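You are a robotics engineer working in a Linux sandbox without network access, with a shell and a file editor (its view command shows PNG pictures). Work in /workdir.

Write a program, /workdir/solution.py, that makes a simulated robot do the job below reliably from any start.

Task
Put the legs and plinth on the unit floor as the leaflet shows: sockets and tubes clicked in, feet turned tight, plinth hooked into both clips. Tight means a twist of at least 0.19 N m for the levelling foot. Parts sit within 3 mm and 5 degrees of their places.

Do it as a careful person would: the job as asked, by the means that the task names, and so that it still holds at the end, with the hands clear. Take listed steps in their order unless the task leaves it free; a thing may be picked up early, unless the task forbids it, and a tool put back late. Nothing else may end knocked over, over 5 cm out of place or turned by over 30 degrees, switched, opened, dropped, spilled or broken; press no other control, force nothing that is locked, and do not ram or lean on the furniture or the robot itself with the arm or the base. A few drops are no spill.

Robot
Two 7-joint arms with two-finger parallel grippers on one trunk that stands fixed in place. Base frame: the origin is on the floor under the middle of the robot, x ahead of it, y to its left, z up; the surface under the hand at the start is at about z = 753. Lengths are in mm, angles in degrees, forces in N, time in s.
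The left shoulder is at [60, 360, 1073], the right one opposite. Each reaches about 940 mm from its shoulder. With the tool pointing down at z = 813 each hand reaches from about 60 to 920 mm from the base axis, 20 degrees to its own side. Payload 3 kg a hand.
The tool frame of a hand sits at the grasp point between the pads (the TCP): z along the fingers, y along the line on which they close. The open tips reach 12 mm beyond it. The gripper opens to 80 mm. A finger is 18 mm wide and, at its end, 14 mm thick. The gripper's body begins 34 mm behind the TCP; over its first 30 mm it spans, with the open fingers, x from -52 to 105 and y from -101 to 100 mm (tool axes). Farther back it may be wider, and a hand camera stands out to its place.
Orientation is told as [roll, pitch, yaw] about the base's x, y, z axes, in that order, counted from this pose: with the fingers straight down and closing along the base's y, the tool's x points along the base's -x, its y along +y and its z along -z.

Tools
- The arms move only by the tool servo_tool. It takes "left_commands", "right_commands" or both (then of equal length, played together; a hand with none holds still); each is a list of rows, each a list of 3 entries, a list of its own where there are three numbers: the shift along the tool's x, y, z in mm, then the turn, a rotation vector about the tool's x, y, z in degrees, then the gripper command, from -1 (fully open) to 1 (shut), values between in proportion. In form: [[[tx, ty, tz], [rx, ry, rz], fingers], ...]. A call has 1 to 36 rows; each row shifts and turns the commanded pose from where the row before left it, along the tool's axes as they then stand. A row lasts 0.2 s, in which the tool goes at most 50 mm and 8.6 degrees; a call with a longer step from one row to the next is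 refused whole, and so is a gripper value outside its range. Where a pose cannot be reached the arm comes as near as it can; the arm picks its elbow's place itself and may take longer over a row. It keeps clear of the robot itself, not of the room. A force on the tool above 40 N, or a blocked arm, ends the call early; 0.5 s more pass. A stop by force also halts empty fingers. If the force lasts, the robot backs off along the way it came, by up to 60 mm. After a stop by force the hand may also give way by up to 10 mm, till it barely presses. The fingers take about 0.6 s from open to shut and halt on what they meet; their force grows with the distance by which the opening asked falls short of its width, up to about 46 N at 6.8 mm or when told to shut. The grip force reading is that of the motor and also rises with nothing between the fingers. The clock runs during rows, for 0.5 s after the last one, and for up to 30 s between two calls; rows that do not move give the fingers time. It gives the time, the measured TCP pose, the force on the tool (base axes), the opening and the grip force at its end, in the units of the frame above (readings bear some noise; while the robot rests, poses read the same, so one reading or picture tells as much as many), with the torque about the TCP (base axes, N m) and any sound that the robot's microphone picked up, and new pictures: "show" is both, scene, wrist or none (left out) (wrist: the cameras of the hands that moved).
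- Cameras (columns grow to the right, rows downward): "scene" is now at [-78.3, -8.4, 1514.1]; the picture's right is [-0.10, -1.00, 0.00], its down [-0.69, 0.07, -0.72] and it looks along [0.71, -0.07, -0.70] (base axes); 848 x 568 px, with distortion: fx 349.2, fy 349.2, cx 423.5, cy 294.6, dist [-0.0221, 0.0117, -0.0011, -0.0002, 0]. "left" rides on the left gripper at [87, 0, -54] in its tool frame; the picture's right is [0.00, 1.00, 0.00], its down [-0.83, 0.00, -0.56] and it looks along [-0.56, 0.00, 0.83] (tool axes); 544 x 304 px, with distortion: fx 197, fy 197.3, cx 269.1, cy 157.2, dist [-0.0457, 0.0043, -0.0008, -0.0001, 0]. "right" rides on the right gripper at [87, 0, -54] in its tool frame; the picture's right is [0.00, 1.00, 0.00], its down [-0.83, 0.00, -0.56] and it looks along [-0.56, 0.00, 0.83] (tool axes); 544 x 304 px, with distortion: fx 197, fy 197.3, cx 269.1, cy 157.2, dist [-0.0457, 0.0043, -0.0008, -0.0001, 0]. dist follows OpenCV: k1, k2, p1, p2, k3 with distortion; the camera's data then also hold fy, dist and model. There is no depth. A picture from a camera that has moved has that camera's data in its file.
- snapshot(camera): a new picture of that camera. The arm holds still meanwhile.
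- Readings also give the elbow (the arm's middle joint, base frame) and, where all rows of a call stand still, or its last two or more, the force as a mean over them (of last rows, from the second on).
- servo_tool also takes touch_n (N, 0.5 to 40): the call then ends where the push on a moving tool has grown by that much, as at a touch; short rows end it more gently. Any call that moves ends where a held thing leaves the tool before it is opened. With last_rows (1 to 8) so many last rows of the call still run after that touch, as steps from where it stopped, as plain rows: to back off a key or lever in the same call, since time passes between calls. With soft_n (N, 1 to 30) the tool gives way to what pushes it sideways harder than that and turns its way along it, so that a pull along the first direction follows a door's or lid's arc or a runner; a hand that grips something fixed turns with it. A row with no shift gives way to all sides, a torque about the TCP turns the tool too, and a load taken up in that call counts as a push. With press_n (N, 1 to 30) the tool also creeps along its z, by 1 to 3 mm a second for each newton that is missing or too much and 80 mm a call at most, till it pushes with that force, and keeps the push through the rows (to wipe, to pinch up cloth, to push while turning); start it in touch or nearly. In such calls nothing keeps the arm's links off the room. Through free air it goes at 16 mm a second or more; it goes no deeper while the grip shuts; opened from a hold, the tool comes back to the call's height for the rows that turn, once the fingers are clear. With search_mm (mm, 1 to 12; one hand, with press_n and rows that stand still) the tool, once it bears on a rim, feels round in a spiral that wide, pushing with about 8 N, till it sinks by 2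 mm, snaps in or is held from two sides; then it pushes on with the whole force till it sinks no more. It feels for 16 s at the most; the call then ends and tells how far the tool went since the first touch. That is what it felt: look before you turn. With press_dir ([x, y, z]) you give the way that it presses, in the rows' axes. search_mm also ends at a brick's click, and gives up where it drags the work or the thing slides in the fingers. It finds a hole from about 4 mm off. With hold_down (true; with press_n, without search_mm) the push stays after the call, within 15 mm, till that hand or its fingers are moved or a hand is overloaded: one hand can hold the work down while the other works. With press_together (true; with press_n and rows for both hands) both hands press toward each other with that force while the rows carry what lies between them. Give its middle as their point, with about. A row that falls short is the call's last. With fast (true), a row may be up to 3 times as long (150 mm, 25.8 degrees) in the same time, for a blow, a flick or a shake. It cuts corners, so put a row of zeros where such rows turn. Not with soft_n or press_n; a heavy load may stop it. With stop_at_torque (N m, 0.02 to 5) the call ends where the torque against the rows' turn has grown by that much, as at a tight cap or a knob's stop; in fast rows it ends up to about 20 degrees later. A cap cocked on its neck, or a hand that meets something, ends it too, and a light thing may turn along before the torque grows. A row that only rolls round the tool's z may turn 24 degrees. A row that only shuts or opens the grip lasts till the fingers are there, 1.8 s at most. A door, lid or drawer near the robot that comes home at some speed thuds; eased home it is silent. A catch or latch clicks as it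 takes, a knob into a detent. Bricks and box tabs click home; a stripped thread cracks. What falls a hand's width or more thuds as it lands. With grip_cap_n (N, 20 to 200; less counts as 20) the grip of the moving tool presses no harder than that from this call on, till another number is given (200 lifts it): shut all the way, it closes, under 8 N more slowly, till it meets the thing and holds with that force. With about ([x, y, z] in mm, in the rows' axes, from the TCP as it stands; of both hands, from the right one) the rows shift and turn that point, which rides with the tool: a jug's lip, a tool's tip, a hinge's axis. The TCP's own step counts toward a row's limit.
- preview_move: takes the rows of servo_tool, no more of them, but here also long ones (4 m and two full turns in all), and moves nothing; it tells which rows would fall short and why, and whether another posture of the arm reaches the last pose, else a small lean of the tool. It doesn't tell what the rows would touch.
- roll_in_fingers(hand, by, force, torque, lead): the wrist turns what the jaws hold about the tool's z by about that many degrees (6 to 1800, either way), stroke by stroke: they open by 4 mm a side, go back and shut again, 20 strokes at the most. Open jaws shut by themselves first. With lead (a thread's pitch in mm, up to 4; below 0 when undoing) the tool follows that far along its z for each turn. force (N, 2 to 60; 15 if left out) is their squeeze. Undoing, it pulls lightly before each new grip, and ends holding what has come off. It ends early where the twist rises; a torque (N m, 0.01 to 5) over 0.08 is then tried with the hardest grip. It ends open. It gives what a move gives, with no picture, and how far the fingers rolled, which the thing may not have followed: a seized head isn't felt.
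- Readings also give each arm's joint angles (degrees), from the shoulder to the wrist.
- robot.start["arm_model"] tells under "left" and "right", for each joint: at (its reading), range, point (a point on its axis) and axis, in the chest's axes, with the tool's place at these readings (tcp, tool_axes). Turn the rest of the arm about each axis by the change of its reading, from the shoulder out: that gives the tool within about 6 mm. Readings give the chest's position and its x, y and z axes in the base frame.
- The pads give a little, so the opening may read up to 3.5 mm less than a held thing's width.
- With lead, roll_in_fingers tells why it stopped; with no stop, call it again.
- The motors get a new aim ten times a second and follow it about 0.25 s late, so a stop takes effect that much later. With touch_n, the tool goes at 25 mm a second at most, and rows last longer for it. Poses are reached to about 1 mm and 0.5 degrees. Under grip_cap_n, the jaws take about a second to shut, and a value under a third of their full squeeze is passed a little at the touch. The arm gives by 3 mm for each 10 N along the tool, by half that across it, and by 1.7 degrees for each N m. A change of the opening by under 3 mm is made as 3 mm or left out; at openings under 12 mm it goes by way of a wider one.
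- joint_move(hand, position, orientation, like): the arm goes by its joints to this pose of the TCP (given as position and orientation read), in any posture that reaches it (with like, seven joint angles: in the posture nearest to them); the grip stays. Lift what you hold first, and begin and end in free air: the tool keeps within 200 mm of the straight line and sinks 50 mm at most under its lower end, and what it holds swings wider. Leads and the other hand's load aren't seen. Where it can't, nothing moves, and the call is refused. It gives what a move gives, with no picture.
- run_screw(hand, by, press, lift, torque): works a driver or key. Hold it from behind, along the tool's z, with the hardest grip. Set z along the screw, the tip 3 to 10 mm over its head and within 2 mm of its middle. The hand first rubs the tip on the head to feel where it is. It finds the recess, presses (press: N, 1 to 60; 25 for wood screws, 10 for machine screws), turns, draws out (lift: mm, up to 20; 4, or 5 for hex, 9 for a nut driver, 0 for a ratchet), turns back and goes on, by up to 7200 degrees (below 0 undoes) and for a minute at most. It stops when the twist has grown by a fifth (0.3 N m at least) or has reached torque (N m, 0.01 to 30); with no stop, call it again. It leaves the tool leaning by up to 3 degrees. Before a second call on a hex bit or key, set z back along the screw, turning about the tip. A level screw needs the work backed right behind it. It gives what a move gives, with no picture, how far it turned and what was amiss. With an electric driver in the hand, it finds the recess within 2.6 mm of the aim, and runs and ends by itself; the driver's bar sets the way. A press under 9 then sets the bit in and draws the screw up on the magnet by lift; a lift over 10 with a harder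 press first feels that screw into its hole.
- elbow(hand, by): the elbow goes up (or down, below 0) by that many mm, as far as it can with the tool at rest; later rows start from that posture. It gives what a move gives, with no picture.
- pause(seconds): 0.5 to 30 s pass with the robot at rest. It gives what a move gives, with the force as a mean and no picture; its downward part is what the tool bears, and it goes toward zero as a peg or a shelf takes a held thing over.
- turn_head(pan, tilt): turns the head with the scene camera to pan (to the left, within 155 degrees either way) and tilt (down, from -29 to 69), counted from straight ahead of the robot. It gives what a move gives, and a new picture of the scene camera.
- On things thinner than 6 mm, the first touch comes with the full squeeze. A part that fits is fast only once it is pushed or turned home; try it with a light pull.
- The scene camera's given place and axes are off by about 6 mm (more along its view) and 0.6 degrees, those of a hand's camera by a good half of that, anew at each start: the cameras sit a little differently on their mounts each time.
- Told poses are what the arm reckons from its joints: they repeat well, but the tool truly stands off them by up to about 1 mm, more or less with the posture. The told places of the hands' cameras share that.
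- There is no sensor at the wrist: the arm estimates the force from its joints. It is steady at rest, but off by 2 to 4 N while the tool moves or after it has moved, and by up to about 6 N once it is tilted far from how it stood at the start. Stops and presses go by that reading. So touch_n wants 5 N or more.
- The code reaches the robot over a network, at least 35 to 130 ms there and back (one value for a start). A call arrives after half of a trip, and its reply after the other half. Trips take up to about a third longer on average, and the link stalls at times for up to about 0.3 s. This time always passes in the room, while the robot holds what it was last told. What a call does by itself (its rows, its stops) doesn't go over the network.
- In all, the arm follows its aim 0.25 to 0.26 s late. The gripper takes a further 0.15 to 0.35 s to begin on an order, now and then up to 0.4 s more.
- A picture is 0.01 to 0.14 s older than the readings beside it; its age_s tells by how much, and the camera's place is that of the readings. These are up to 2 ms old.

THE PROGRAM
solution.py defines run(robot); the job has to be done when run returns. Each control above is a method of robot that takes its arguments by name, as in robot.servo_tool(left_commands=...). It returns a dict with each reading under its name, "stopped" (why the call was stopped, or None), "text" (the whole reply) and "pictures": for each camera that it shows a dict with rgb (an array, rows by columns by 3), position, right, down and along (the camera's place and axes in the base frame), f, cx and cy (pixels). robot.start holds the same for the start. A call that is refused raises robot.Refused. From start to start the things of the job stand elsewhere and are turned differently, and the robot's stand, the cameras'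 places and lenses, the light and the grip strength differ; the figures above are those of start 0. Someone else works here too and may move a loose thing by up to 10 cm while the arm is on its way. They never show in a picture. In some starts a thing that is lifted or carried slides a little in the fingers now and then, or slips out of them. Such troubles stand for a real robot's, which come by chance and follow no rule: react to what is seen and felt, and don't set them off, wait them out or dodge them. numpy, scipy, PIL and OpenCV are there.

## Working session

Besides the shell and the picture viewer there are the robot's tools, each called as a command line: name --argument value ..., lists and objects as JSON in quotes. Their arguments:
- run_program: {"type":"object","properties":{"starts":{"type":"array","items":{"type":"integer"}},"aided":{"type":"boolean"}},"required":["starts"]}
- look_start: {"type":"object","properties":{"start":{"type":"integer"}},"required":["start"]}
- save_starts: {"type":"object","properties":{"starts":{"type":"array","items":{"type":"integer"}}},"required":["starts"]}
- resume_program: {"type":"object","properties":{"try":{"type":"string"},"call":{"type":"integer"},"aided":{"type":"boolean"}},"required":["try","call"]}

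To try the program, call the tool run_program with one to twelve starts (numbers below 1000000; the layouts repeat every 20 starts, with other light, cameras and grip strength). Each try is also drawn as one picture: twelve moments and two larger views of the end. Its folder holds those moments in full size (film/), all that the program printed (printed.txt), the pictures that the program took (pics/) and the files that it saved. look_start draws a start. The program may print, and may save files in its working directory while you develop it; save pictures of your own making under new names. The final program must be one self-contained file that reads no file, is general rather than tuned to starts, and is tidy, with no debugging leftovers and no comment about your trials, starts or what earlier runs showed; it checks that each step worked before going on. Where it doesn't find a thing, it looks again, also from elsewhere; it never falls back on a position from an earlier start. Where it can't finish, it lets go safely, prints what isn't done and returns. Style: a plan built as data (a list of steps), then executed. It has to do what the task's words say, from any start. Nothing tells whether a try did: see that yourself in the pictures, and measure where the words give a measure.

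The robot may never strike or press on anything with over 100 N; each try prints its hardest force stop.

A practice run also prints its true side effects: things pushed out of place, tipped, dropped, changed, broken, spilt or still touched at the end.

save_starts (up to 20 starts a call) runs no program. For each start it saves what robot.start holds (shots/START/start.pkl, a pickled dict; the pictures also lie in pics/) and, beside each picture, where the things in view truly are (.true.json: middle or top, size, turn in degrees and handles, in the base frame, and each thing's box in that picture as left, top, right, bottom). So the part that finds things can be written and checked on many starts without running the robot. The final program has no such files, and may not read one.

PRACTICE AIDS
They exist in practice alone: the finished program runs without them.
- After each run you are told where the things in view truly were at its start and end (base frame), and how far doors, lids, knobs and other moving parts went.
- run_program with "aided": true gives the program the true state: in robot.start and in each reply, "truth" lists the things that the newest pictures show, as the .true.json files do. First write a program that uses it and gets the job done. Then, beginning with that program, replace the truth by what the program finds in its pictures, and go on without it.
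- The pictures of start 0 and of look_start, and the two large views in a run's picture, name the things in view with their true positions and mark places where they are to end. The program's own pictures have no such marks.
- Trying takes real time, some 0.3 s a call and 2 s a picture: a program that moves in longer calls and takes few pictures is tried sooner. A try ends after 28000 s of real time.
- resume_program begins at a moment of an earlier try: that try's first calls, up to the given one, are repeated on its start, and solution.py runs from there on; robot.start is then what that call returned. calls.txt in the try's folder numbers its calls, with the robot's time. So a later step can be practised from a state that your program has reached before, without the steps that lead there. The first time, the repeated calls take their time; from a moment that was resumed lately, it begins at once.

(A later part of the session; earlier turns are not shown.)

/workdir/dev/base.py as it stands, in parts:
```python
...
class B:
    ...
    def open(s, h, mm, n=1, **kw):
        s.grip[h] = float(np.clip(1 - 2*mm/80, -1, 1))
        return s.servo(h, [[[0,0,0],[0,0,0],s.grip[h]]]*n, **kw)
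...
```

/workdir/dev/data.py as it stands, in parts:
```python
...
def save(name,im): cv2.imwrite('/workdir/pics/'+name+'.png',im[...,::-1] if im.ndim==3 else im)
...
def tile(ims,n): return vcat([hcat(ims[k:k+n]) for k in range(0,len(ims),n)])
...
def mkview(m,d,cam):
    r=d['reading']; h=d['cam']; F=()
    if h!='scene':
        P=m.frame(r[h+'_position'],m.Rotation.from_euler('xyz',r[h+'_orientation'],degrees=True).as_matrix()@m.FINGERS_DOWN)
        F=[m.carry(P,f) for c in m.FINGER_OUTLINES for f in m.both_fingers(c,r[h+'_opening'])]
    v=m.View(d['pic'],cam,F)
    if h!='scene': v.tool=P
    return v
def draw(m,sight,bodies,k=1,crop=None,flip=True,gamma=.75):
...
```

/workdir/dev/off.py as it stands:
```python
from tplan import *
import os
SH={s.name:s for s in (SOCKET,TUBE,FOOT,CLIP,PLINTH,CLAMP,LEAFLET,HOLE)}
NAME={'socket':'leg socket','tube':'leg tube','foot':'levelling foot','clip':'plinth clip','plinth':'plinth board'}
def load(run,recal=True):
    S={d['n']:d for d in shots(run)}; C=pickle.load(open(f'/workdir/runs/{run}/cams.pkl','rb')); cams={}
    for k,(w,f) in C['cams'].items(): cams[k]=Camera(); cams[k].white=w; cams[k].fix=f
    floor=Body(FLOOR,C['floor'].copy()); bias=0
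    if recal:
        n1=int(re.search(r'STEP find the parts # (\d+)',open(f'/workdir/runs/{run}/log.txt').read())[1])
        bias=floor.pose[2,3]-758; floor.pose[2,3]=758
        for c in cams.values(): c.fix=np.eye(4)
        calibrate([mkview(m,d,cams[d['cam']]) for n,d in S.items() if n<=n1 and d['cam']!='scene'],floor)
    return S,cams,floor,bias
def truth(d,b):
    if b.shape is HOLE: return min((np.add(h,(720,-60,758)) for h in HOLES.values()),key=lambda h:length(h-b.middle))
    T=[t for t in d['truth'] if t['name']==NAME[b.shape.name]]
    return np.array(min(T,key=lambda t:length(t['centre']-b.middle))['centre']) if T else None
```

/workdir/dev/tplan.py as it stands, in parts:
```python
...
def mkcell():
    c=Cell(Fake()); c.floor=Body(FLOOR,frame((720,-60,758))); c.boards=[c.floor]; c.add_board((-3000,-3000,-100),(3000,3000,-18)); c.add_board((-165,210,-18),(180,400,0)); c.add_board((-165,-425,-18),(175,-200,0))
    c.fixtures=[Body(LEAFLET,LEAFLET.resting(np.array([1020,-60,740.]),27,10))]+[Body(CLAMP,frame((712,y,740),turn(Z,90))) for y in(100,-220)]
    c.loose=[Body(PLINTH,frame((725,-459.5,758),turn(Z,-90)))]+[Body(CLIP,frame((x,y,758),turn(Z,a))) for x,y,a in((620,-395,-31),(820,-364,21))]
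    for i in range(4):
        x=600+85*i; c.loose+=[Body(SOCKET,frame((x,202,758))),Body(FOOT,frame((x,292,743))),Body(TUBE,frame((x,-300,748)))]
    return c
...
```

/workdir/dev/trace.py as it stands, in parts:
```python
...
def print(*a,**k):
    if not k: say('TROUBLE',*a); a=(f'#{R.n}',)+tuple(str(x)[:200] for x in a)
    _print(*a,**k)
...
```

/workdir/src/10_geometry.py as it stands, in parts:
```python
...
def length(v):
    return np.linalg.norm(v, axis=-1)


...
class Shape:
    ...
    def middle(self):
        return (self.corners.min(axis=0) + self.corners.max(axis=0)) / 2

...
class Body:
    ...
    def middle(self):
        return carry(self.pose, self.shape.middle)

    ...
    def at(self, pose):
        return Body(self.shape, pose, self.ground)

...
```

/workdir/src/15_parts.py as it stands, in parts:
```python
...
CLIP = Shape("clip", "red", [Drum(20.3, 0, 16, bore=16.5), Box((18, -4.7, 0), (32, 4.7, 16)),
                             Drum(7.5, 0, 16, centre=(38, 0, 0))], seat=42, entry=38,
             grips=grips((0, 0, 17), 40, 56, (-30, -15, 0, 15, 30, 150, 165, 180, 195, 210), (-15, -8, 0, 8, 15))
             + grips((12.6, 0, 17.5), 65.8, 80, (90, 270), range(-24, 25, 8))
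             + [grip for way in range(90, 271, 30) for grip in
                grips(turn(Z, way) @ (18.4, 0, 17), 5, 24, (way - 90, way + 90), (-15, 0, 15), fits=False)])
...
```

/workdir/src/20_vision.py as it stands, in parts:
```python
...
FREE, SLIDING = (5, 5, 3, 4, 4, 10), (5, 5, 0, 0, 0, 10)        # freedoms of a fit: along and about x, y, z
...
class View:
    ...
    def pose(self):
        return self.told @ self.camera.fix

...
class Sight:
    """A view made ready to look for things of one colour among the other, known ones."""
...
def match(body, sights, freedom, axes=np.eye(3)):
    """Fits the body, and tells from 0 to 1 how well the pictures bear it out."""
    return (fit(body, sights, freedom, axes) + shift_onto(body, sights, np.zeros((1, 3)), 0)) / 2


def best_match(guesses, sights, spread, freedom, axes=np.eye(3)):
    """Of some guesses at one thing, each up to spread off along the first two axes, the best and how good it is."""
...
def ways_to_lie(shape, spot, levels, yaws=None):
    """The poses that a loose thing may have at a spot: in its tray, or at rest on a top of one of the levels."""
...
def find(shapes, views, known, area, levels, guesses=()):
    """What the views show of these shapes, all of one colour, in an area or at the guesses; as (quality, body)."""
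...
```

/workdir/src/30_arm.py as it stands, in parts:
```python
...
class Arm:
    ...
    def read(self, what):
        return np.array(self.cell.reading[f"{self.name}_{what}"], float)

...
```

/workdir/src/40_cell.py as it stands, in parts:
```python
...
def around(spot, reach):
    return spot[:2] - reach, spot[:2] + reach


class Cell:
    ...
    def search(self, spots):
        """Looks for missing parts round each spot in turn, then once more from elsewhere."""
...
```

run_program --starts '[40,42,43,44,45,46,47,50]'

```text
start 40: the program ran to its end; ended at 1331 s after 772 calls; force stops 0; side effects: none; picture: runs/023_start40/film.png
truly, at the start (base frame, mm): plinth clip middle [699.0, -390.0, 766.0], turned -103.0 degrees; plinth clip middle [797.0, -378.0, 766.0], turned -102.0 degrees; plinth board middle [725.0, -451.0, 807.0], turned -180.0 degrees; leg socket middle [600.0, 202.0, 765.0], turned -90.0 degrees; leg tube middle [600.0, -300.0, 785.0], turned -90.0 degrees; levelling foot middle [600.0, 292.0, 769.0], turned -90.0 degrees; leg socket middle [685.0, 202.0, 765.0], turned -90.0 degrees; leg tube middle [685.0, -300.0, 785.0], turned -90.0 degrees; levelling foot middle [685.0, 292.0, 769.0], turned -90.0 degrees; leg socket middle [770.0, 202.0, 765.0], turned -90.0 degrees; leg tube middle [770.0, -300.0, 785.0], turned -90.0 degrees; levelling foot middle [770.0, 292.0, 769.0], turned -90.0 degrees; leg socket middle [855.0, 202.0, 765.0], turned -90.0 degrees; leg tube middle [855.0, -300.0, 785.0], turned -90.0 degrees; levelling foot middle [855.0, 292.0, 769.0], turned -90.0 degrees
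truly, at the end (base frame, mm): plinth clip middle [805.0, -158.0, 809.0], turned -91.0 degrees; plinth clip middle [804.0, 38.0, 808.0], turned -90.0 degrees; plinth board middle [841.0, -60.0, 807.0], turned -90.0 degrees; leg socket middle [792.0, -158.0, 765.0], turned -143.0 degrees; leg tube middle [792.0, -158.0, 802.0], turned -100.0 degrees; levelling foot middle [792.0, -157.0, 835.0], turned -150.0 degrees; leg socket middle [620.0, -158.0, 765.0], turned -129.0 degrees; leg tube middle [620.0, -158.0, 801.0], turned -97.0 degrees; levelling foot middle [620.0, -157.0, 835.0], turned -142.0 degrees; leg socket middle [620.0, 38.0, 766.0], turned -128.0 degrees; leg tube middle [619.0, 38.0, 802.0], turned -95.0 degrees; levelling foot middle [619.0, 37.0, 835.0], turned -133.0 degrees; leg socket middle [792.0, 38.0, 765.0], turned -128.0 degrees; leg tube middle [792.0, 38.0, 801.0], turned -91.0 degrees; levelling foot middle [792.0, 37.0, 835.0], turned -141.0 degrees
#156 Trying to click in the front right tube: the tube slipped out of the right hand.
#772 Done: sockets and tubes clicked in, feet tight, plinth hooked into both clips.

start 42: the program ran to its end; ended at 1476 s after 834 calls; force stops 0; side effects: none; picture: runs/023_start42/film.png
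truly, at the start (base frame, mm): plinth clip middle [649.0, -372.0, 766.0], turned -87.0 degrees; plinth clip middle [784.0, -380.0, 766.0], turned -89.0 degrees; plinth board middle [725.0, -451.0, 807.0], turned -180.0 degrees; leg socket middle [600.0, 202.0, 765.0], turned -90.0 degrees; leg tube middle [600.0, -300.0, 785.0], turned -90.0 degrees; levelling foot middle [600.0, 292.0, 769.0], turned -90.0 degrees; leg socket middle [685.0, 202.0, 765.0], turned -90.0 degrees; leg tube middle [685.0, -300.0, 785.0], turned -90.0 degrees; levelling foot middle [685.0, 292.0, 769.0], turned -90.0 degrees; leg socket middle [770.0, 202.0, 765.0], turned -90.0 degrees; leg tube middle [770.0, -300.0, 785.0], turned -90.0 degrees; levelling foot middle [770.0, 292.0, 769.0], turned -90.0 degrees; leg socket middle [855.0, 202.0, 765.0], turned -90.0 degrees; leg tube middle [855.0, -300.0, 785.0], turned -90.0 degrees; levelling foot middle [855.0, 292.0, 769.0], turned -90.0 degrees
truly, at the end (base frame, mm): plinth clip middle [805.0, 38.0, 809.0], turned -91.0 degrees; plinth clip middle [805.0, -159.0, 808.0], turned -91.0 degrees; plinth board middle [843.0, -61.0, 807.0], turned -90.0 degrees; leg socket middle [792.0, -158.0, 765.0], turned -132.0 degrees; leg tube middle [792.0, -158.0, 801.0], turned -97.0 degrees; levelling foot middle [793.0, -159.0, 835.0], turned -134.0 degrees; leg socket middle [620.0, -158.0, 765.0], turned -130.0 degrees; leg tube middle [620.0, -159.0, 802.0], turned -81.0 degrees; levelling foot middle [620.0, -159.0, 835.0], turned -133.0 degrees; leg socket middle [620.0, 38.0, 765.0], turned -109.0 degrees; leg tube middle [620.0, 38.0, 802.0], turned -69.0 degrees; levelling foot middle [619.0, 38.0, 835.0], turned -118.0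 degrees; leg socket middle [792.0, 38.0, 765.0], turned -130.0 degrees; leg tube middle [792.0, 38.0, 801.0], turned -69.0 degrees; levelling foot middle [791.0, 38.0, 835.0], turned -138.0 degrees
#72 Trying to click in the front right socket: the socket is no longer where it was.
#204 Trying to click in the back right tube: the tube slipped out of the right hand.
#266 Trying to click in the front left tube: the tube slipped out of the right hand.
#326 Trying to slip a clip onto the front left tube: the clip is no longer where it was.
#834 Done: sockets and tubes clicked in, feet tight, plinth hooked into both clips.

start 43: the program ran to its end; ended at 1242 s after 742 calls; force stops 0; side effects: none; picture: runs/023_start43/film.png
truly, at the start (base frame, mm): plinth clip middle [618.0, -391.0, 766.0], turned -75.0 degrees; plinth clip middle [747.0, -364.0, 766.0], turned -78.0 degrees; plinth board middle [725.0, -451.0, 807.0], turned -180.0 degrees; leg socket middle [600.0, 202.0, 765.0], turned -90.0 degrees; leg tube middle [600.0, -300.0, 785.0], turned -90.0 degrees; levelling foot middle [600.0, 292.0, 769.0], turned -90.0 degrees; leg socket middle [685.0, 202.0, 765.0], turned -90.0 degrees; leg tube middle [685.0, -300.0, 785.0], turned -90.0 degrees; levelling foot middle [685.0, 292.0, 769.0], turned -90.0 degrees; leg socket middle [770.0, 202.0, 765.0], turned -90.0 degrees; leg tube middle [770.0, -300.0, 785.0], turned -90.0 degrees; levelling foot middle [770.0, 292.0, 769.0], turned -90.0 degrees; leg socket middle [855.0, 202.0, 765.0], turned -90.0 degrees; leg tube middle [855.0, -300.0, 785.0], turned -90.0 degrees; levelling foot middle [855.0, 292.0, 769.0], turned -90.0 degrees
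truly, at the end (base frame, mm): plinth clip middle [806.0, -158.0, 808.0], turned -89.0 degrees; plinth clip middle [805.0, 38.0, 809.0], turned -89.0 degrees; plinth board middle [843.0, -60.0, 807.0], turned -90.0 degrees; leg socket middle [792.0, -158.0, 765.0], turned -144.0 degrees; leg tube middle [792.0, -158.0, 802.0], turned -96.0 degrees; levelling foot middle [792.0, -158.0, 835.0], turned -142.0 degrees; leg socket middle [620.0, -158.0, 765.0], turned -131.0 degrees; leg tube middle [620.0, -158.0, 801.0], turned -85.0 degrees; levelling foot middle [619.0, -158.0, 835.0], turned -143.0 degrees; leg socket middle [620.0, 38.0, 766.0], turned -118.0 degrees; leg tube middle [619.0, 38.0, 802.0], turned -78.0 degrees; levelling foot middle [619.0, 38.0, 836.0], turned -125.0 degrees; leg socket middle [792.0, 38.0, 765.0], turned -122.0 degrees; leg tube middle [792.0, 38.0, 802.0], turned -79.0 degrees; levelling foot middle [791.0, 37.0, 835.0], turned -129.0 degrees
#742 Done: sockets and tubes clicked in, feet tight, plinth hooked into both clips.

start 44: the program ran to its end; ended at 1198 s after 718 calls; force stops 0; side effects: none; picture: runs/023_start44/film.png
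truly, at the start (base frame, mm): plinth clip middle [628.0, -374.0, 766.0], turned -121.0 degrees; plinth clip middle [813.0, -381.0, 766.0], turned -104.0 degrees; plinth board middle [725.0, -451.0, 807.0], turned -180.0 degrees; leg socket middle [600.0, 202.0, 765.0], turned -90.0 degrees; leg tube middle [600.0, -300.0, 785.0], turned -90.0 degrees; levelling foot middle [600.0, 292.0, 769.0], turned -90.0 degrees; leg socket middle [685.0, 202.0, 765.0], turned -90.0 degrees; leg tube middle [685.0, -300.0, 785.0], turned -90.0 degrees; levelling foot middle [685.0, 292.0, 769.0], turned -90.0 degrees; leg socket middle [770.0, 202.0, 765.0], turned -90.0 degrees; leg tube middle [770.0, -300.0, 785.0], turned -90.0 degrees; levelling foot middle [770.0, 292.0, 769.0], turned -90.0 degrees; leg socket middle [855.0, 202.0, 765.0], turned -90.0 degrees; leg tube middle [855.0, -300.0, 785.0], turned -90.0 degrees; levelling foot middle [855.0, 292.0, 769.0], turned -90.0 degrees
truly, at the end (base frame, mm): plinth clip middle [806.0, 38.0, 808.0], turned -90.0 degrees; plinth clip middle [806.0, -159.0, 809.0], turned -89.0 degrees; plinth board middle [843.0, -60.0, 807.0], turned -90.0 degrees; leg socket middle [792.0, -158.0, 765.0], turned -138.0 degrees; leg tube middle [792.0, -159.0, 802.0], turned -103.0 degrees; levelling foot middle [792.0, -159.0, 835.0], turned -137.0 degrees; leg socket middle [620.0, -158.0, 765.0], turned -124.0 degrees; leg tube middle [620.0, -158.0, 801.0], turned -90.0 degrees; levelling foot middle [620.0, -158.0, 835.0], turned -139.0 degrees; leg socket middle [620.0, 38.0, 765.0], turned -117.0 degrees; leg tube middle [620.0, 38.0, 802.0], turned -76.0 degrees; levelling foot middle [620.0, 38.0, 835.0], turned -135.0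 degrees; leg socket middle [792.0, 38.0, 765.0], turned -130.0 degrees; leg tube middle [792.0, 37.0, 802.0], turned -88.0 degrees; levelling foot middle [792.0, 37.0, 835.0], turned -145.0 degrees
#718 Done: sockets and tubes clicked in, feet tight, plinth hooked into both clips.

start 45: the program ran to its end; ended at 1327 s after 771 calls; force stops 0; side effects: none; picture: runs/023_start45/film.png
truly, at the start (base frame, mm): plinth clip middle [643.0, -395.0, 766.0], turned -90.0 degrees; plinth clip middle [765.0, -395.0, 766.0], turned -83.0 degrees; plinth board middle [725.0, -451.0, 807.0], turned -180.0 degrees; leg socket middle [600.0, 202.0, 765.0], turned -90.0 degrees; leg tube middle [600.0, -300.0, 785.0], turned -90.0 degrees; levelling foot middle [600.0, 292.0, 769.0], turned -90.0 degrees; leg socket middle [685.0, 202.0, 765.0], turned -90.0 degrees; leg tube middle [685.0, -300.0, 785.0], turned -90.0 degrees; levelling foot middle [685.0, 292.0, 769.0], turned -90.0 degrees; leg socket middle [770.0, 202.0, 765.0], turned -90.0 degrees; leg tube middle [770.0, -300.0, 785.0], turned -90.0 degrees; levelling foot middle [770.0, 292.0, 769.0], turned -90.0 degrees; leg socket middle [855.0, 202.0, 765.0], turned -90.0 degrees; leg tube middle [855.0, -300.0, 785.0], turned -90.0 degrees; levelling foot middle [855.0, 292.0, 769.0], turned -90.0 degrees
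truly, at the end (base frame, mm): plinth clip middle [804.0, -157.0, 809.0], turned -90.0 degrees; plinth clip middle [805.0, 38.0, 808.0], turned -90.0 degrees; plinth board middle [842.0, -60.0, 807.0], turned -90.0 degrees; leg socket middle [792.0, -158.0, 765.0], turned -145.0 degrees; leg tube middle [792.0, -158.0, 801.0], turned -103.0 degrees; levelling foot middle [791.0, -157.0, 835.0], turned -147.0 degrees; leg socket middle [620.0, -158.0, 765.0], turned -138.0 degrees; leg tube middle [620.0, -158.0, 801.0], turned -95.0 degrees; levelling foot middle [620.0, -158.0, 835.0], turned -141.0 degrees; leg socket middle [620.0, 38.0, 765.0], turned -130.0 degrees; leg tube middle [620.0, 38.0, 802.0], turned -85.0 degrees; levelling foot middle [620.0, 39.0, 835.0], turned -127.0 degrees; leg socket middle [792.0, 38.0, 765.0], turned -128.0 degrees; leg tube middle [792.0, 38.0, 801.0], turned -93.0 degrees; levelling foot middle [792.0, 38.0, 835.0], turned -130.0 degrees
#249 Trying to slip a clip onto the front left tube: the clip is no longer where it was.
#771 Done: sockets and tubes clicked in, feet tight, plinth hooked into both clips.

start 46: the program ran to its end; ended at 1357 s after 760 calls; force stops 0; side effects: none; picture: runs/023_start46/film.png
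truly, at the start (base frame, mm): plinth clip middle [691.0, -381.0, 766.0], turned -87.0 degrees; plinth clip middle [781.0, -381.0, 766.0], turned -90.0 degrees; plinth board middle [725.0, -451.0, 807.0], turned -180.0 degrees; leg socket middle [600.0, 202.0, 765.0], turned -90.0 degrees; leg tube middle [600.0, -300.0, 785.0], turned -90.0 degrees; levelling foot middle [600.0, 292.0, 769.0], turned -90.0 degrees; leg socket middle [685.0, 202.0, 765.0], turned -90.0 degrees; leg tube middle [685.0, -300.0, 785.0], turned -90.0 degrees; levelling foot middle [685.0, 292.0, 769.0], turned -90.0 degrees; leg socket middle [770.0, 202.0, 765.0], turned -90.0 degrees; leg tube middle [770.0, -300.0, 785.0], turned -90.0 degrees; levelling foot middle [770.0, 292.0, 769.0], turned -90.0 degrees; leg socket middle [855.0, 202.0, 765.0], turned -90.0 degrees; leg tube middle [855.0, -300.0, 785.0], turned -90.0 degrees; levelling foot middle [855.0, 292.0, 769.0], turned -90.0 degrees
truly, at the end (base frame, mm): plinth clip middle [806.0, 38.0, 808.0], turned -91.0 degrees; plinth clip middle [805.0, -158.0, 808.0], turned -92.0 degrees; plinth board middle [843.0, -61.0, 807.0], turned -90.0 degrees; leg socket middle [792.0, -158.0, 765.0], turned -142.0 degrees; leg tube middle [792.0, -158.0, 801.0], turned -102.0 degrees; levelling foot middle [792.0, -158.0, 835.0], turned -144.0 degrees; leg socket middle [620.0, -158.0, 765.0], turned -137.0 degrees; leg tube middle [620.0, -158.0, 801.0], turned -90.0 degrees; levelling foot middle [620.0, -158.0, 835.0], turned -144.0 degrees; leg socket middle [620.0, 38.0, 765.0], turned -120.0 degrees; leg tube middle [620.0, 38.0, 801.0], turned -82.0 degrees; levelling foot middle [620.0, 38.0, 835.0], turned -132.0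 degrees; leg socket middle [792.0, 38.0, 765.0], turned -124.0 degrees; leg tube middle [792.0, 38.0, 801.0], turned -89.0 degrees; levelling foot middle [792.0, 38.0, 835.0], turned -126.0 degrees
#760 Done: sockets and tubes clicked in, feet tight, plinth hooked into both clips.

start 47: the program ran to its end; ended at 1275 s after 771 calls; force stops 0; side effects: none; picture: runs/023_start47/film.png
truly, at the start (base frame, mm): plinth clip middle [682.0, -389.0, 766.0], turned -98.0 degrees; plinth clip middle [804.0, -376.0, 766.0], turned -87.0 degrees; plinth board middle [725.0, -451.0, 807.0], turned -180.0 degrees; leg socket middle [600.0, 202.0, 765.0], turned -90.0 degrees; leg tube middle [600.0, -300.0, 785.0], turned -90.0 degrees; levelling foot middle [600.0, 292.0, 769.0], turned -90.0 degrees; leg socket middle [685.0, 202.0, 765.0], turned -90.0 degrees; leg tube middle [685.0, -300.0, 785.0], turned -90.0 degrees; levelling foot middle [685.0, 292.0, 769.0], turned -90.0 degrees; leg socket middle [770.0, 202.0, 765.0], turned -90.0 degrees; leg tube middle [770.0, -300.0, 785.0], turned -90.0 degrees; levelling foot middle [770.0, 292.0, 769.0], turned -90.0 degrees; leg socket middle [855.0, 202.0, 765.0], turned -90.0 degrees; leg tube middle [855.0, -300.0, 785.0], turned -90.0 degrees; levelling foot middle [855.0, 292.0, 769.0], turned -90.0 degrees
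truly, at the end (base frame, mm): plinth clip middle [804.0, 38.0, 808.0], turned -91.0 degrees; plinth clip middle [805.0, -158.0, 809.0], turned -91.0 degrees; plinth board middle [842.0, -61.0, 807.0], turned -90.0 degrees; leg socket middle [792.0, -158.0, 765.0], turned -146.0 degrees; leg tube middle [791.0, -158.0, 802.0], turned -109.0 degrees; levelling foot middle [791.0, -158.0, 835.0], turned -146.0 degrees; leg socket middle [620.0, -158.0, 765.0], turned -122.0 degrees; leg tube middle [620.0, -158.0, 801.0], turned -89.0 degrees; levelling foot middle [619.0, -157.0, 835.0], turned -123.0 degrees; leg socket middle [620.0, 38.0, 765.0], turned -124.0 degrees; leg tube middle [620.0, 38.0, 801.0], turned -80.0 degrees; levelling foot middle [620.0, 38.0, 835.0], turned -136.0 degrees; leg socket middle [792.0, 38.0, 765.0], turned -136.0 degrees; leg tube middle [792.0, 38.0, 801.0], turned -95.0 degrees; levelling foot middle [792.0, 38.0, 835.0], turned -138.0 degrees
#233 Trying to slip a clip onto the front left tube: the clip slipped out of the right hand.
#771 Done: sockets and tubes clicked in, feet tight, plinth hooked into both clips.

start 50: the program ran to its end; ended at 1340 s after 769 calls; force stops 0; side effects: none; picture: runs/023_start50/film.png
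truly, at the start (base frame, mm): plinth clip middle [650.0, -379.0, 766.0], turned -98.0 degrees; plinth clip middle [793.0, -395.0, 766.0], turned -93.0 degrees; plinth board middle [725.0, -451.0, 807.0], turned -180.0 degrees; leg socket middle [600.0, 202.0, 765.0], turned -90.0 degrees; leg tube middle [600.0, -300.0, 785.0], turned -90.0 degrees; levelling foot middle [600.0, 292.0, 769.0], turned -90.0 degrees; leg socket middle [685.0, 202.0, 765.0], turned -90.0 degrees; leg tube middle [685.0, -300.0, 785.0], turned -90.0 degrees; levelling foot middle [685.0, 292.0, 769.0], turned -90.0 degrees; leg socket middle [770.0, 202.0, 765.0], turned -90.0 degrees; leg tube middle [770.0, -300.0, 785.0], turned -90.0 degrees; levelling foot middle [770.0, 292.0, 769.0], turned -90.0 degrees; leg socket middle [855.0, 202.0, 765.0], turned -90.0 degrees; leg tube middle [855.0, -300.0, 785.0], turned -90.0 degrees; levelling foot middle [855.0, 292.0, 769.0], turned -90.0 degrees
truly, at the end (base frame, mm): plinth clip middle [805.0, 38.0, 808.0], turned -87.0 degrees; plinth clip middle [805.0, -157.0, 809.0], turned -90.0 degrees; plinth board middle [842.0, -59.0, 807.0], turned -90.0 degrees; leg socket middle [792.0, -158.0, 765.0], turned -142.0 degrees; leg tube middle [792.0, -157.0, 802.0], turned -98.0 degrees; levelling foot middle [792.0, -157.0, 835.0], turned -153.0 degrees; leg socket middle [620.0, -158.0, 765.0], turned -146.0 degrees; leg tube middle [620.0, -158.0, 801.0], turned -97.0 degrees; levelling foot middle [620.0, -157.0, 835.0], turned -145.0 degrees; leg socket middle [620.0, 38.0, 765.0], turned -115.0 degrees; leg tube middle [620.0, 38.0, 802.0], turned -74.0 degrees; levelling foot middle [620.0, 38.0, 835.0], turned -129.0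 degrees; leg socket middle [792.0, 38.0, 765.0], turned -128.0 degrees; leg tube middle [792.0, 38.0, 802.0], turned -80.0 degrees; levelling foot middle [793.0, 37.0, 835.0], turned -131.0 degrees
#246 Trying to slip a clip onto the front left tube: the clip is no longer where it was.
#769 Done: sockets and tubes clicked in, feet tight, plinth hooked into both clips.
```

```bash
cd /workdir; cat > dev/tight.py <<'EOF'
import re,sys
for run in sys.argv[1:]:
    L=open(run+'/log.txt').read().split('\n'); out=[]; base=0; step=''
    for i,l in enumerate(L):
        if l.startswith('STEP'): step=l; out.append('|') if ('tight' in l or 'aim' in l) else None
        m=re.search(r'Mz=(\S+)',l)
        if not m: continue
        if "{'press_n': 30}" in l and ('tight' in step or 'aim' in step):
            nxt=L[i+1]; n=re.search(r'Mz=(\S+)',nxt)
            if re.search(r' [lr]3 ',l) and ('stop_at' in nxt or 'STROKE' in ''.join(L[i+2:i+5])) and re.search(r' [lr]3 ',l):
                st=next((x for x in L[i+2:i+6] if 'STROKE' in x),None)
                if st and 'press_n' in nxt and 'soft' not in nxt: out.append(f"{float(n[1])-float(m[1]):.2f}{'T' if 'torque' in nxt.split('q467')[1] else ''}@{float(st.split()[-1]):.0f}")
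    print(run[-7:],' '.join(out))
EOF
python3 dev/tight.py runs/023_start* runs/022_start{21,31,36,37,38,39}; sed -n '/STEP turn the back right/,/STEP set the back left/p' runs/023_start44/log.txt | grep -A3 -B1 "stop_at" | cut -c1-330
```

```text
start40 | -0.10T@1432 | -0.14T@1429 0.06@1459 | -0.07T@1443 0.34@1462 | -0.23T@1435 | 0.49@1457 0.59@1465 0.27@1466 | 0.27@1460 0.27@1467
start42 | -0.20T@1433 | -0.16T@1429 0.28@1459 | -0.03T@1425 0.30@1459 | -0.38T@1447 | 0.18@1465 | 0.46@1450 0.11@1460
start43 | 0.08T@1426 | 0.17T@1427 0.15@1459 | -0.22T@1432 0.31@1459 | -0.04T@1436 | 0.06@1455 0.34@1462 | 0.41@1461 0.20@1475
start44 | -0.13T@1428 | 0.08T@1425 0.34@1459 | -0.15T@1432 0.42@1459 | -0.25T@1434 | 0.47@1459 0.40@1467 | 0.45@1456 0.27@1472
start45 | 0.03T@1422 | -0.06T@1436 0.26@1459 | 0.00T@1438 0.10@1459 | -0.17T@1438 | 0.38@1459 0.44@1464 | 0.44@1465 0.42@1483
start46 | -0.14T@1437 | -0.10T@1436 0.16@1459 | -0.09T@1433 0.34@1459 | -0.18T@1456 | 0.31@1458 | 0.23@1460 0.30@1464
start47 | -0.08T@1434 | 0.15T@1420 0.14@1459 | -0.13T@1439 0.39@1459 | -0.30T@1468 | 0.15@1469 | 0.19@1462 0.25@1466
start50 | -0.11T@1439 | -0.10T@1442 0.34@1462 | -0.10T@1430 0.30@1459 | -0.15T@1431 | 0.31@1457 0.27@1468 | 0.21@1457 0.23@1461
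start21 | 0.12T@1424 | -0.06T@1436 0.13@1459 | -0.37T@1425 0.33@1459 | 0.01T@1432 | 0.14@1458 0.31@1467 | 0.48@1461 0.08@1477
start31 | 0.05T@1427 | -0.10T@1427 0.25@1459 | -0.12T@1436 0.05@1459 | 0.29T@1418 | 0.27@1453 0.35@1464 0.08@1475 0.28@1476 | 0.29@1458 0.33@1472
start36 | -0.01T@1427 | -0.07T@1429 0.36@1459 | -0.07T@1427 0.32@1459 | 0.10T@1432 | 0.16@1458 0.25@1468 | 0.32@1460 0.45@1471
start37 | -0.12T@1430 | 0.12T@1430 0.03@1459 | -0.05T@1434 0.16@1459 | -0.19T@1436 | 0.40@1457 0.34@1462 | 0.28@1460 0.04@1470 0.40@1471
start38 | -0.12T@1431 | -0.24T@1443 0.34@1462 | 0.00T@1423 0.20@1459 | -0.13T@1430 | 0.23@1456 0.30@1470 0.40@1471 | 0.24@1457 0.27@1467
start39 | -0.07T@1432 | 0.13T@1426 0.32@1459 | -0.02T@1429 0.07@1459 | -0.17T@1426 | 0.49@1460 0.15@1471 | 0.24@1460 0.35@1468
  #409 721.9 r3 {'press_n': 30} p=[620.9,-158.4,859.2] o=[-0.5,0.0,-25.4] F=[-7.7,-2.5,27.8] Mz=-0.25 op=53.0 q467=[117.0,37.6,44.3] 
  #410 723.2 r12 {'press_n': 30,'stop_at_torque': 0.31} p=[621.2,-158.4,859.1] o=[-0.6,-0.1,-39.7] F=[-3.6,-0.3,4.4] Mz=-0.17 op=53.0 q467=[117.0,37.8,57.4] ['stopped in row 4 (right hand): the torque grew by the amount asked; the commanded pose is now the measured one']
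  #411 724.8 r1  p=[621.1,-158.4,859.1] o=[-0.5,-0.1,-39.7] F=[0.3,0.2,0.2] Mz=-0.03 op=72.2 q467=[117.0,37.8,57.4] 
    STROKE back right 60 30 stop True turned 1424.54
  #412 725.8 r2  p=[621.1,-158.4,859.1] o=[-0.5,-0.1,-39.7] F=[0.4,0.2,0.2] Mz=-0.04 op=72.2 q467=[117.0,37.8,57.4] 
```

```bash
cd /workdir && sed -n '/STEP find the parts/,/STEP click in the back right socket/p' runs/023_start42/log.txt | grep -v " p=\[\|picture" | cut -c1-170 | tail -n 32; echo; for s in 42 45 50 47; do grep -B3 -A14 "TROUBLE.*clip" runs/023_start$s/log.txt | grep -v " p=\[\|picture" | cut -c1-150 | head -9; echo; done
```

```text
        socket [855.0, 202.1, 765.5] tilt 0 yaw 5.4 q 0.89 g 758
        foot [769.3, 292.2, 770.0] tilt 0 yaw -5.3 q 0.88 g 758
        foot [853.5, 292.0, 770.0] tilt 0 yaw -4.0 q 0.86 g 758
    FIND ['tube'] 4 4.3s
        tube [599.9, -300.8, 785.5] tilt 0 yaw -7.2 q 0.83 g 758
        tube [684.3, -301.0, 785.5] tilt 0 yaw 14.3 q 0.83 g 758
        tube [769.5, -301.2, 785.5] tilt 0 yaw 4.9 q 0.81 g 758
        tube [854.8, -301.0, 785.5] tilt 0 yaw 0.6 q 0.74 g 758
    FIND ['tube'] 0 3.7s
    FIND ['clip'] 2 0.8s
        clip [783.9, -381.0, 766.5] tilt 0 yaw 0.8 q 0.76 g 758
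        clip [649.3, -372.6, 766.5] tilt 0 yaw 2.9 q 0.73 g 758
    FIND ['clip'] 0 0.1s
STEP click in the front right socket # 66
    MOVE fit 0.1s ('right', 'socket [599.8, 204.2, 770.9] tilt 5 yaw 153.3', [0.0, 0.0, 25.0], 'pitch', 10, 'twists', [-16, 1], 'spare', [48, 76])
    PRIOR take socket [599.8, 204.2, 770.9] tilt 5 yaw 153.3
    MATCH measure socket [597.2, 196.5, 770.9] tilt 5 yaw 154.0 q 0.57
TROUBLE Trying to click in the front right socket: the socket is no longer where it was.
    FIND ['socket'] 1 2.5s
        socket [600.1, 202.2, 765.5] tilt 0 yaw -0.1 q 0.90 g 758
    FIND ['socket'] 1 0.3s
        socket [599.0, 203.3, 769.3] tilt 1 yaw 89.9 q 0.89 g 758
    MOVE fit 0.0s ('right', 'socket [599.0, 203.3, 769.3] tilt 1 yaw 89.9', [0.0, 0.0, 25.0], 'pitch', 10, 'twists', [2, 1], 'spare', [54, 76])
    PRIOR take socket [599.0, 203.3, 769.3] tilt 1 yaw 89.9
    MATCH measure socket [598.1, 198.2, 769.3] tilt 1 yaw 87.0 q 0.79
    PRIOR grip socket [791.2, -158.3, 821.8] tilt 0 yaw 59.7
    MATCH measure_grip socket [794.5, -158.9, 820.0] tilt 2 yaw 59.8 q 0.80
    PRIOR offer hole [791.1, -158.8, 758.4] tilt 0 yaw -0.1
    MATCH measure hole [792.1, -159.7, 758.4] tilt 0 yaw -0.1 q 0.77
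    PRIOR leave socket [791.1, -158.8, 765.5] tilt 0 yaw 61.5
    MATCH measure socket [793.5, -159.7, 766.4] tilt 0 yaw 61.6 q 0.84
STEP click in the back right socket # 115

    PRIOR take clip [703.9, -59.6, 766.5] tilt 0 yaw 15.1
    MATCH measure clip [703.9, -59.6, 766.5] tilt 0 yaw 15.1 q 0.00
TROUBLE Trying to slip a clip onto the front left tube: the clip is no longer where it was.
    FIND ['clip'] 1 1.1s
        clip [793.2, -87.5, 766.5] tilt 0 yaw 27.7 q 0.87 g 758
--
    PINS OFF 0.83
STEP take the hands clear # 833
TROUBLE Done: sockets and tubes clicked in, feet tight, plinth hooked into both clips.

    PRIOR take clip [704.5, -58.7, 766.5] tilt 0 yaw 4.7
    MATCH measure clip [704.1, -58.2, 766.5] tilt 0 yaw 4.3 q 0.01
TROUBLE Trying to slip a clip onto the front left tube: the clip is no longer where it was.
    FIND ['clip'] 1 1.4s
        clip [662.8, -29.6, 766.5] tilt 0 yaw 3.0 q 0.88 g 758
--
STEP take the hands clear # 769
TROUBLE Done: sockets and tubes clicked in, feet tight, plinth hooked into both clips.

    PRIOR take clip [708.1, -58.6, 766.1] tilt 0 yaw 15.0
    MATCH measure clip [708.1, -58.6, 766.1] tilt 0 yaw 15.0 q 0.00
TROUBLE Trying to slip a clip onto the front left tube: the clip is no longer where it was.
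    FIND ['clip'] 1 1.4s
        clip [627.5, -75.3, 766.1] tilt 0 yaw -8.3 q 0.90 g 758
--
STEP take the hands clear # 767
TROUBLE Done: sockets and tubes clicked in, feet tight, plinth hooked into both clips.

TROUBLE Trying to slip a clip onto the front left tube: the clip slipped out of the right hand.
    FIND ['clip'] 1 1.5s
        clip [676.0, -307.2, 766.3] tilt 0 yaw 9.9 q 0.76 g 758
--
TROUBLE Done: sockets and tubes clicked in, feet tight, plinth hooked into both clips.
```

```bash
cd /workdir && grep -h -o "heard: [a-z ,]*" runs/02[23]_*/log.txt | sort | uniq -c; sed -n '/STEP find the parts/,/STEP click in the back right socket/p' runs/023_start42/log.txt | grep "picture\|FIND\|socket \[" | cut -c1-100 | head -50; cat > dev/tset.py <<'EOF'
from off import *
import sys
run=sys.argv[1]; ns=list(map(int,sys.argv[2].split(','))); spot=np.array(eval(sys.argv[3]),float); shape=SH[sys.argv[4]]
S,cams,floor,bias=load(run,False); V=[mkview(m,S[n],cams[S[n]['cam']]) for n in ns]
c=mkcell(); known=[b for b in c.loose if length(b.middle[:2]-spot)>20 and b.shape is not CLIP]
lv=[floor.pose[2,3],floor.pose[2,3]-18]; sights=[Sight(v,shape.colour,known) for v in V]
B=[]
for w in ways_to_lie(shape,spot,lv):
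    if w.tilt<1:
        z=w.middle[2]; b,q=best_match([w],sights,.3*shape.size,SLIDING); print(b.middle,round(q,2)); B.append(b.at(b.pose)); q=match(b,sights,FREE); print('   free',b.middle,round(b.tilt),round(q,2))
for q,b in find([shape],V,known,around(spot,30),lv): print('find',b.middle,b.tilt,q)
save('t',tile([draw(m,s,[B[0]],5,260) for s in sights],3))
EOF
```

```text
    112 heard: snap
  #49 picture right
  #53 picture right
  #56 picture right
  #60 picture left
  #63 picture left
  #66 picture left
    FIND ['plinth'] 1 2.4s
    FIND ['plinth'] 0 0.0s
    FIND ['socket', 'foot'] 0 5.8s
    FIND ['socket', 'foot'] 8 8.8s
        socket [599.8, 204.2, 770.9] tilt 5 yaw 153.3 q 0.91 g 758
        socket [685.5, 203.2, 765.5] tilt 0 yaw 0.1 q 0.90 g 758
        socket [770.3, 202.5, 765.5] tilt 0 yaw -2.9 q 0.89 g 758
        socket [855.0, 202.1, 765.5] tilt 0 yaw 5.4 q 0.89 g 758
    FIND ['tube'] 4 4.3s
    FIND ['tube'] 0 3.7s
    FIND ['clip'] 2 0.8s
    FIND ['clip'] 0 0.1s
    MOVE fit 0.1s ('right', 'socket [599.8, 204.2, 770.9] tilt 5 yaw 153.3', [0.0, 0.0, 25.0], 'pitc
  #72 picture right
    PRIOR take socket [599.8, 204.2, 770.9] tilt 5 yaw 153.3
    MATCH measure socket [597.2, 196.5, 770.9] tilt 5 yaw 154.0 q 0.57
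  #81 picture left
  #84 picture left
  #87 picture left
    FIND ['socket'] 1 2.5s
        socket [600.1, 202.2, 765.5] tilt 0 yaw -0.1 q 0.90 g 758
  #90 picture left
  #93 picture left
    FIND ['socket'] 1 0.3s
        socket [599.0, 203.3, 769.3] tilt 1 yaw 89.9 q 0.89 g 758
    MOVE fit 0.0s ('right', 'socket [599.0, 203.3, 769.3] tilt 1 yaw 89.9', [0.0, 0.0, 25.0], 'pitch
  #98 picture right
    PRIOR take socket [599.0, 203.3, 769.3] tilt 1 yaw 89.9
    MATCH measure socket [598.1, 198.2, 769.3] tilt 1 yaw 87.0 q 0.79
  #105 picture right
    PRIOR grip socket [791.2, -158.3, 821.8] tilt 0 yaw 59.7
    MATCH measure_grip socket [794.5, -158.9, 820.0] tilt 2 yaw 59.8 q 0.80
  #115 picture right
    PRIOR leave socket [791.1, -158.8, 765.5] tilt 0 yaw 61.5
    MATCH measure socket [793.5, -159.7, 766.4] tilt 0 yaw 61.6 q 0.84
```

```bash
cd /workdir/dev && OMP_NUM_THREADS=1 python3 tset.py 023_start42 60,63,66 "(600,202)" socket; OMP_NUM_THREADS=1 python3 tset.py 023_start42 90,93 "(600,202)" socket; echo; grep -h -A8 "FIND" ../runs/02[123]_*/log.txt | grep "^        \(socket\|tube\|foot\|clip\|plinth\)" | awk '{print $1, $6}' | sort | uniq -c
```

```text
[600.22 202.64 765.5 ] 0.79
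   free [599.8  203.78 769.8 ] 2 0.91
[598.79 205.9  777.5 ] 0.61
   free [599.76 204.16 771.02] 5 0.9
[600.66 200.75 759.5 ] 0.58
   free [599.89 203.66 769.28] 1 0.91
find [599.71 204.12 770.94] 5.0473944611224475 0.9050621883355893
[600.35 202.34 765.5 ] 0.74
   free [599.03 203.25 769.21] 1 0.9
[596.64 204.2  777.5 ] 0.45
   free [598.95 203.35 769.53] 1 0.9
[601.78 199.73 759.5 ] 0.5
   free [599.06 203.18 768.99] 0 0.89
find [599.12 203.23 769.15] 0.898451766415251 0.889466829242302

     73 clip 0
     92 foot 0
     29 plinth 0
      3 plinth 1
      2 plinth 2
      2 plinth 4
      2 plinth 5
      1 plinth 6
     91 socket 0
      1 socket 1
      2 socket 29
      1 socket 4
      2 socket 5
      1 socket 8
     96 tube 0
      1 tube 180
```

View /workdir/pics/t.png

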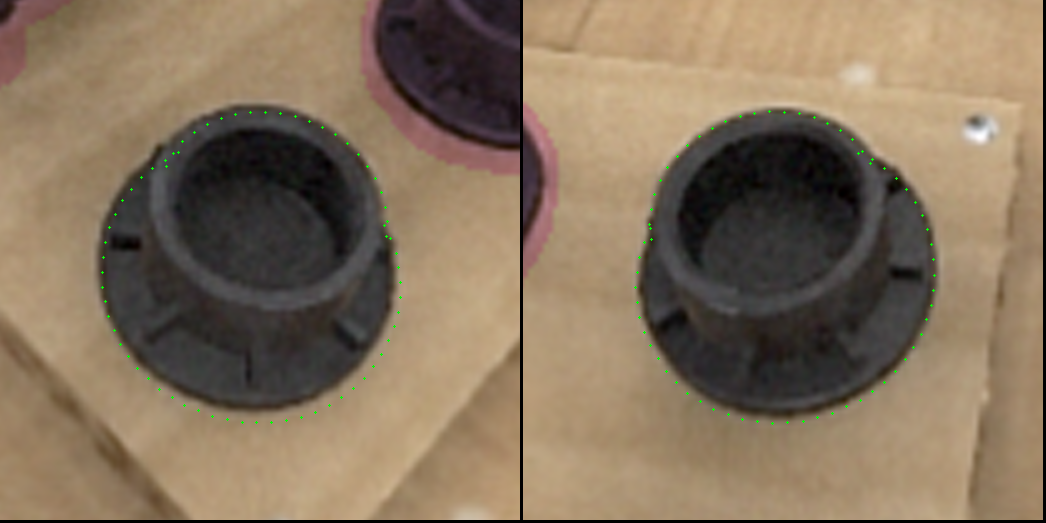

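```bash
cd /workdir && grep "^        \(socket\|tube\|foot\|clip\|plinth\)" runs/0{18,19,20,21,22,23}_*/log.txt | awk '$7!=0' | sed 's/runs.//; s/.log.txt: */ /' | cut -c1-170; echo; python3 - <<'EOF'
import pickle,glob,numpy as np
from scipy.spatial.transform import Rotation as R
for f in sorted(glob.glob('/workdir/runs/023*/cams.pkl')):
    C=pickle.load(open(f,'rb')); print(f[-20:-9],*[(k,x[:3,3].round(1).tolist(),R.from_matrix(x[:3,:3]).as_rotvec(degrees=True).round(2).tolist()) for k,(w,x) in C['cams'].items()],C['floor'][:3,3].round(1))
EOF
```

```text
020_start10 socket [601.4, 203.3, 770.8] tilt 3 yaw 112.2 ERR [1.4, 1.3, 5.8] ttilt 0 q 0.91 g 758
020_start5 socket [601.7, 202.4, 770.6] tilt 1 yaw -174.3 ERR [1.7, 0.4, 5.6] ttilt 0 q 0.88 g 758
020_start5 foot [602.3, 291.1, 773.6] tilt 3 yaw 176.8 ERR [2.3, -0.9, 4.6] ttilt 0 q 0.86 g 740
021_start14 tube [855.7, -301.8, 781.7] tilt 180 yaw -150.3 ERR [0.7, -1.8, -3.3] ttilt 0 q 0.63 g 758
021_start15 socket [684.5, 203.7, 772.5] tilt 8 yaw 127.7 ERR [-0.5, 1.7, 7.5] ttilt 0 q 0.87 g 759
021_start15 socket [601.3, 203.6, 772.8] tilt 5 yaw 136.0 ERR [1.3, 1.6, 7.8] ttilt 0 q 0.85 g 759
021_start15 socket [768.8, 203.4, 770.7] tilt 4 yaw 75.3 ERR [-1.2, 1.4, 5.7] ttilt 0 q 0.84 g 759
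021_start2 socket [606.5, 120.1, 760.8] tilt 29 yaw -111.6 ERR [-0.5, -0.9, 0.8] ttilt 29 q 0.76 g 740
021_start2 socket [606.5, 120.5, 760.8] tilt 29 yaw -111.2 ERR [-0.5, -0.5, 0.8] ttilt 29 q 0.61 g 740
021_start2 plinth [672.4, -51.1, 796.8] tilt 5 yaw 169.0 ERR [-10.6, 3.9, -0.2] ttilt 37 tyaw -10.0 q 0.61 g 758
021_start2 plinth [645.8, -51.7, 798.3] tilt 6 yaw -13.3 ERR [-37.2, 3.3, 1.3] ttilt 37 tyaw -10.0 q 0.58 g 758
021_start2 plinth [653.1, -52.9, 796.1] tilt 4 yaw -10.5 ERR [-29.9, 2.1, -0.9] ttilt 37 tyaw -10.0 q 0.62 g 758
021_start2 plinth [663.6, -56.5, 786.9] tilt 2 yaw 168.6 ERR [-20.4, -2.5, -7.1] ttilt 43 tyaw -12.0 q 0.56 g 740
021_start2 plinth [663.2, -62.3, 787.2] tilt 1 yaw 168.3 ERR [-20.8, -8.3, -6.8] ttilt 43 tyaw -12.0 q 0.57 g 740
021_start2 plinth [648.4, -57.2, 785.4] tilt 4 yaw -10.6 ERR [-35.6, -3.2, -8.6] ttilt 43 tyaw -12.0 q 0.57 g 740
021_start2 plinth [663.1, -58.2, 786.8] tilt 2 yaw 168.2 ERR [-20.9, -4.2, -7.2] ttilt 43 tyaw -12.0 q 0.56 g 740
021_start2 plinth [661.5, -72.4, 786.7] tilt 1 yaw 168.6 ERR [-22.5, -18.4, -7.3] ttilt 43 tyaw -12.0 q 0.56 g 740
021_start2 plinth [662.6, -50.3, 785.3] tilt 5 yaw 168.5 ERR [-21.4, 3.7, -8.7] ttilt 43 tyaw -12.0 q 0.55 g 740
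021_start2 plinth [666.4, -48.0, 786.6] tilt 1 yaw 168.2 ERR [-17.6, 6.0, -7.4] ttilt 43 tyaw -12.0 q 0.56 g 740
023_start42 socket [599.8, 204.2, 770.9] tilt 5 yaw 153.3 q 0.91 g 758
023_start42 socket [599.0, 203.3, 769.3] tilt 1 yaw 89.9 q 0.89 g 758

023_start40 ('left', [-2.0, 0.3, 1.2], [0.11, -0.09, -0.14]) ('right', [0.5, 2.7, -1.1], [-0.06, 0.4, 0.02]) [719.3 -59.7 757.7]
023_start42 ('left', [-0.7, 3.7, 0.2], [-0.04, -0.36, -0.29]) ('right', [0.9, 1.2, 5.5], [0.17, 0.09, 0.06]) [719.2 -60.7 758.5]
023_start43 ('left', [2.4, 3.3, -2.2], [-0.17, 0.14, -0.15]) ('right', [1.6, -0.3, 0.1], [0.2, 0.28, -0.3]) [719.4 -60.8 758.7]
023_start44 ('left', [1.1, 1.9, 6.7], [0.34, -0.35, -0.28]) ('right', [-3.5, 2.1, 0.2], [-0.07, 0.35, 0.26]) [719.7 -61.1 758.4]
023_start45 ('left', [-2.5, -4.5, -3.2], [-0.02, 0.39, -0.14]) ('right', [-0.8, 1.2, -3.9], [-0.39, -0.11, 0.26]) [719.1 -59.5 758.5]
023_start46 ('left', [-4.1, 4.4, -0.6], [0.01, 0.22, 0.28]) ('right', [-1.2, 0.9, -13.3], [0.21, -0.18, -0.34]) [719.6 -59.4 758.1]
023_start47 ('left', [1.1, 1.5, -2.0], [-0.27, 0.33, -0.05]) ('right', [1.2, -0.6, 2.9], [-0.26, 0.42, 0.12]) [719.5 -59.7 758.3]
023_start50 ('left', [3.1, -3.1, -6.0], [-0.09, 0.27, 0.27]) ('right', [-0.6, 0.5, -1.0], [-0.11, -0.08, -0.21]) [720.7 -60.2 758.1]grep: runs/018_*/log.txt: No such file or directory
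grep: runs/019_*/log.txt: No such file or directory
```

```bash
cd /workdir && grep -n "FIND \['tube\|^        tube\|MOVE.*tube\|TROUBLE\|STEP click in the .* tube" runs/021_start14/log.txt | cut -c1-210; grep -n "picture" runs/021_start14/log.txt | sed -n 14,26p | tr '\n' ' '
```

```text
72:    FIND ['tube'] 3 4.3s
73:        tube [685.8, -298.3, 785.0] tilt 0 yaw 2.8 ERR [0.8, 1.7, 0.0] ttilt 0 q 0.81 g 758
74:        tube [599.9, -298.2, 785.0] tilt 0 yaw 0.4 ERR [-0.1, 1.8, 0.0] ttilt 0 q 0.81 g 758
75:        tube [771.5, -299.2, 785.0] tilt 0 yaw 5.2 ERR [1.5, 0.8, -0.0] ttilt 0 q 0.75 g 758
76:    FIND ['tube'] 0 4.5s
88:    FIND ['tube'] 1 1.9s
89:        tube [855.7, -301.8, 781.7] tilt 180 yaw -150.3 ERR [0.7, -1.8, -3.3] ttilt 0 q 0.63 g 758
94:    FIND ['tube'] 1 0.3s
95:        tube [856.1, -300.4, 785.0] tilt 0 yaw 2.0 ERR [1.1, -0.4, -0.0] ttilt 0 q 0.63 g 758
204:STEP click in the front right tube # 154
207:    MOVE fit 0.1s ('right', 'tube [599.9, -298.2, 785.0] tilt 0 yaw 0.4 ERR [-0.1, 1.8, 0.0] ttilt 0', [0.0, 0.0, 61.0], 'pitch', 0, 'twists', [6, 0], 'spare', [260, 48])
233:STEP click in the back right tube # 174
234:    MOVE fit 0.1s ('right', 'tube [685.8, -298.3, 785.0] tilt 0 yaw 2.8 ERR [0.8, 1.7, 0.0] ttilt 0', [0.0, 0.0, 61.0], 'pitch', 0, 'twists', [3, 5], 'spare', [176, 212])
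258:STEP click in the back left tube # 190
259:    MOVE fit 0.1s ('right', 'tube [771.5, -299.2, 785.0] tilt 0 yaw 5.2 ERR [1.5, 0.8, -0.0] ttilt 0', [0.0, 0.0, 61.0], 'pitch', 0, 'twists', [0, 5], 'spare', [91, 120])
283:STEP click in the front left tube # 206
284:    MOVE fit 0.0s ('right', 'tube [856.1, -300.4, 785.0] tilt 0 yaw 2.0 ERR [1.1, -0.4, -0.0] ttilt 0', [0.0, 0.0, 61.0], 'pitch', 10, 'twists', [3, -2], 'spare', [39, 8])
932:TROUBLE Done: sockets and tubes clicked in, feet tight, plinth hooked into both clips.
47:  #50 picture right 49:  #53 picture right 51:  #56 picture right 54:  #60 picture left 56:  #63 picture left 58:  #66 picture left 83:  #70 picture right 85:  #73 picture right 87:  #76 picture right 91:  #79 picture right 93:  #82 picture right 100:  #86 picture right 107:  #91 picture right 
```

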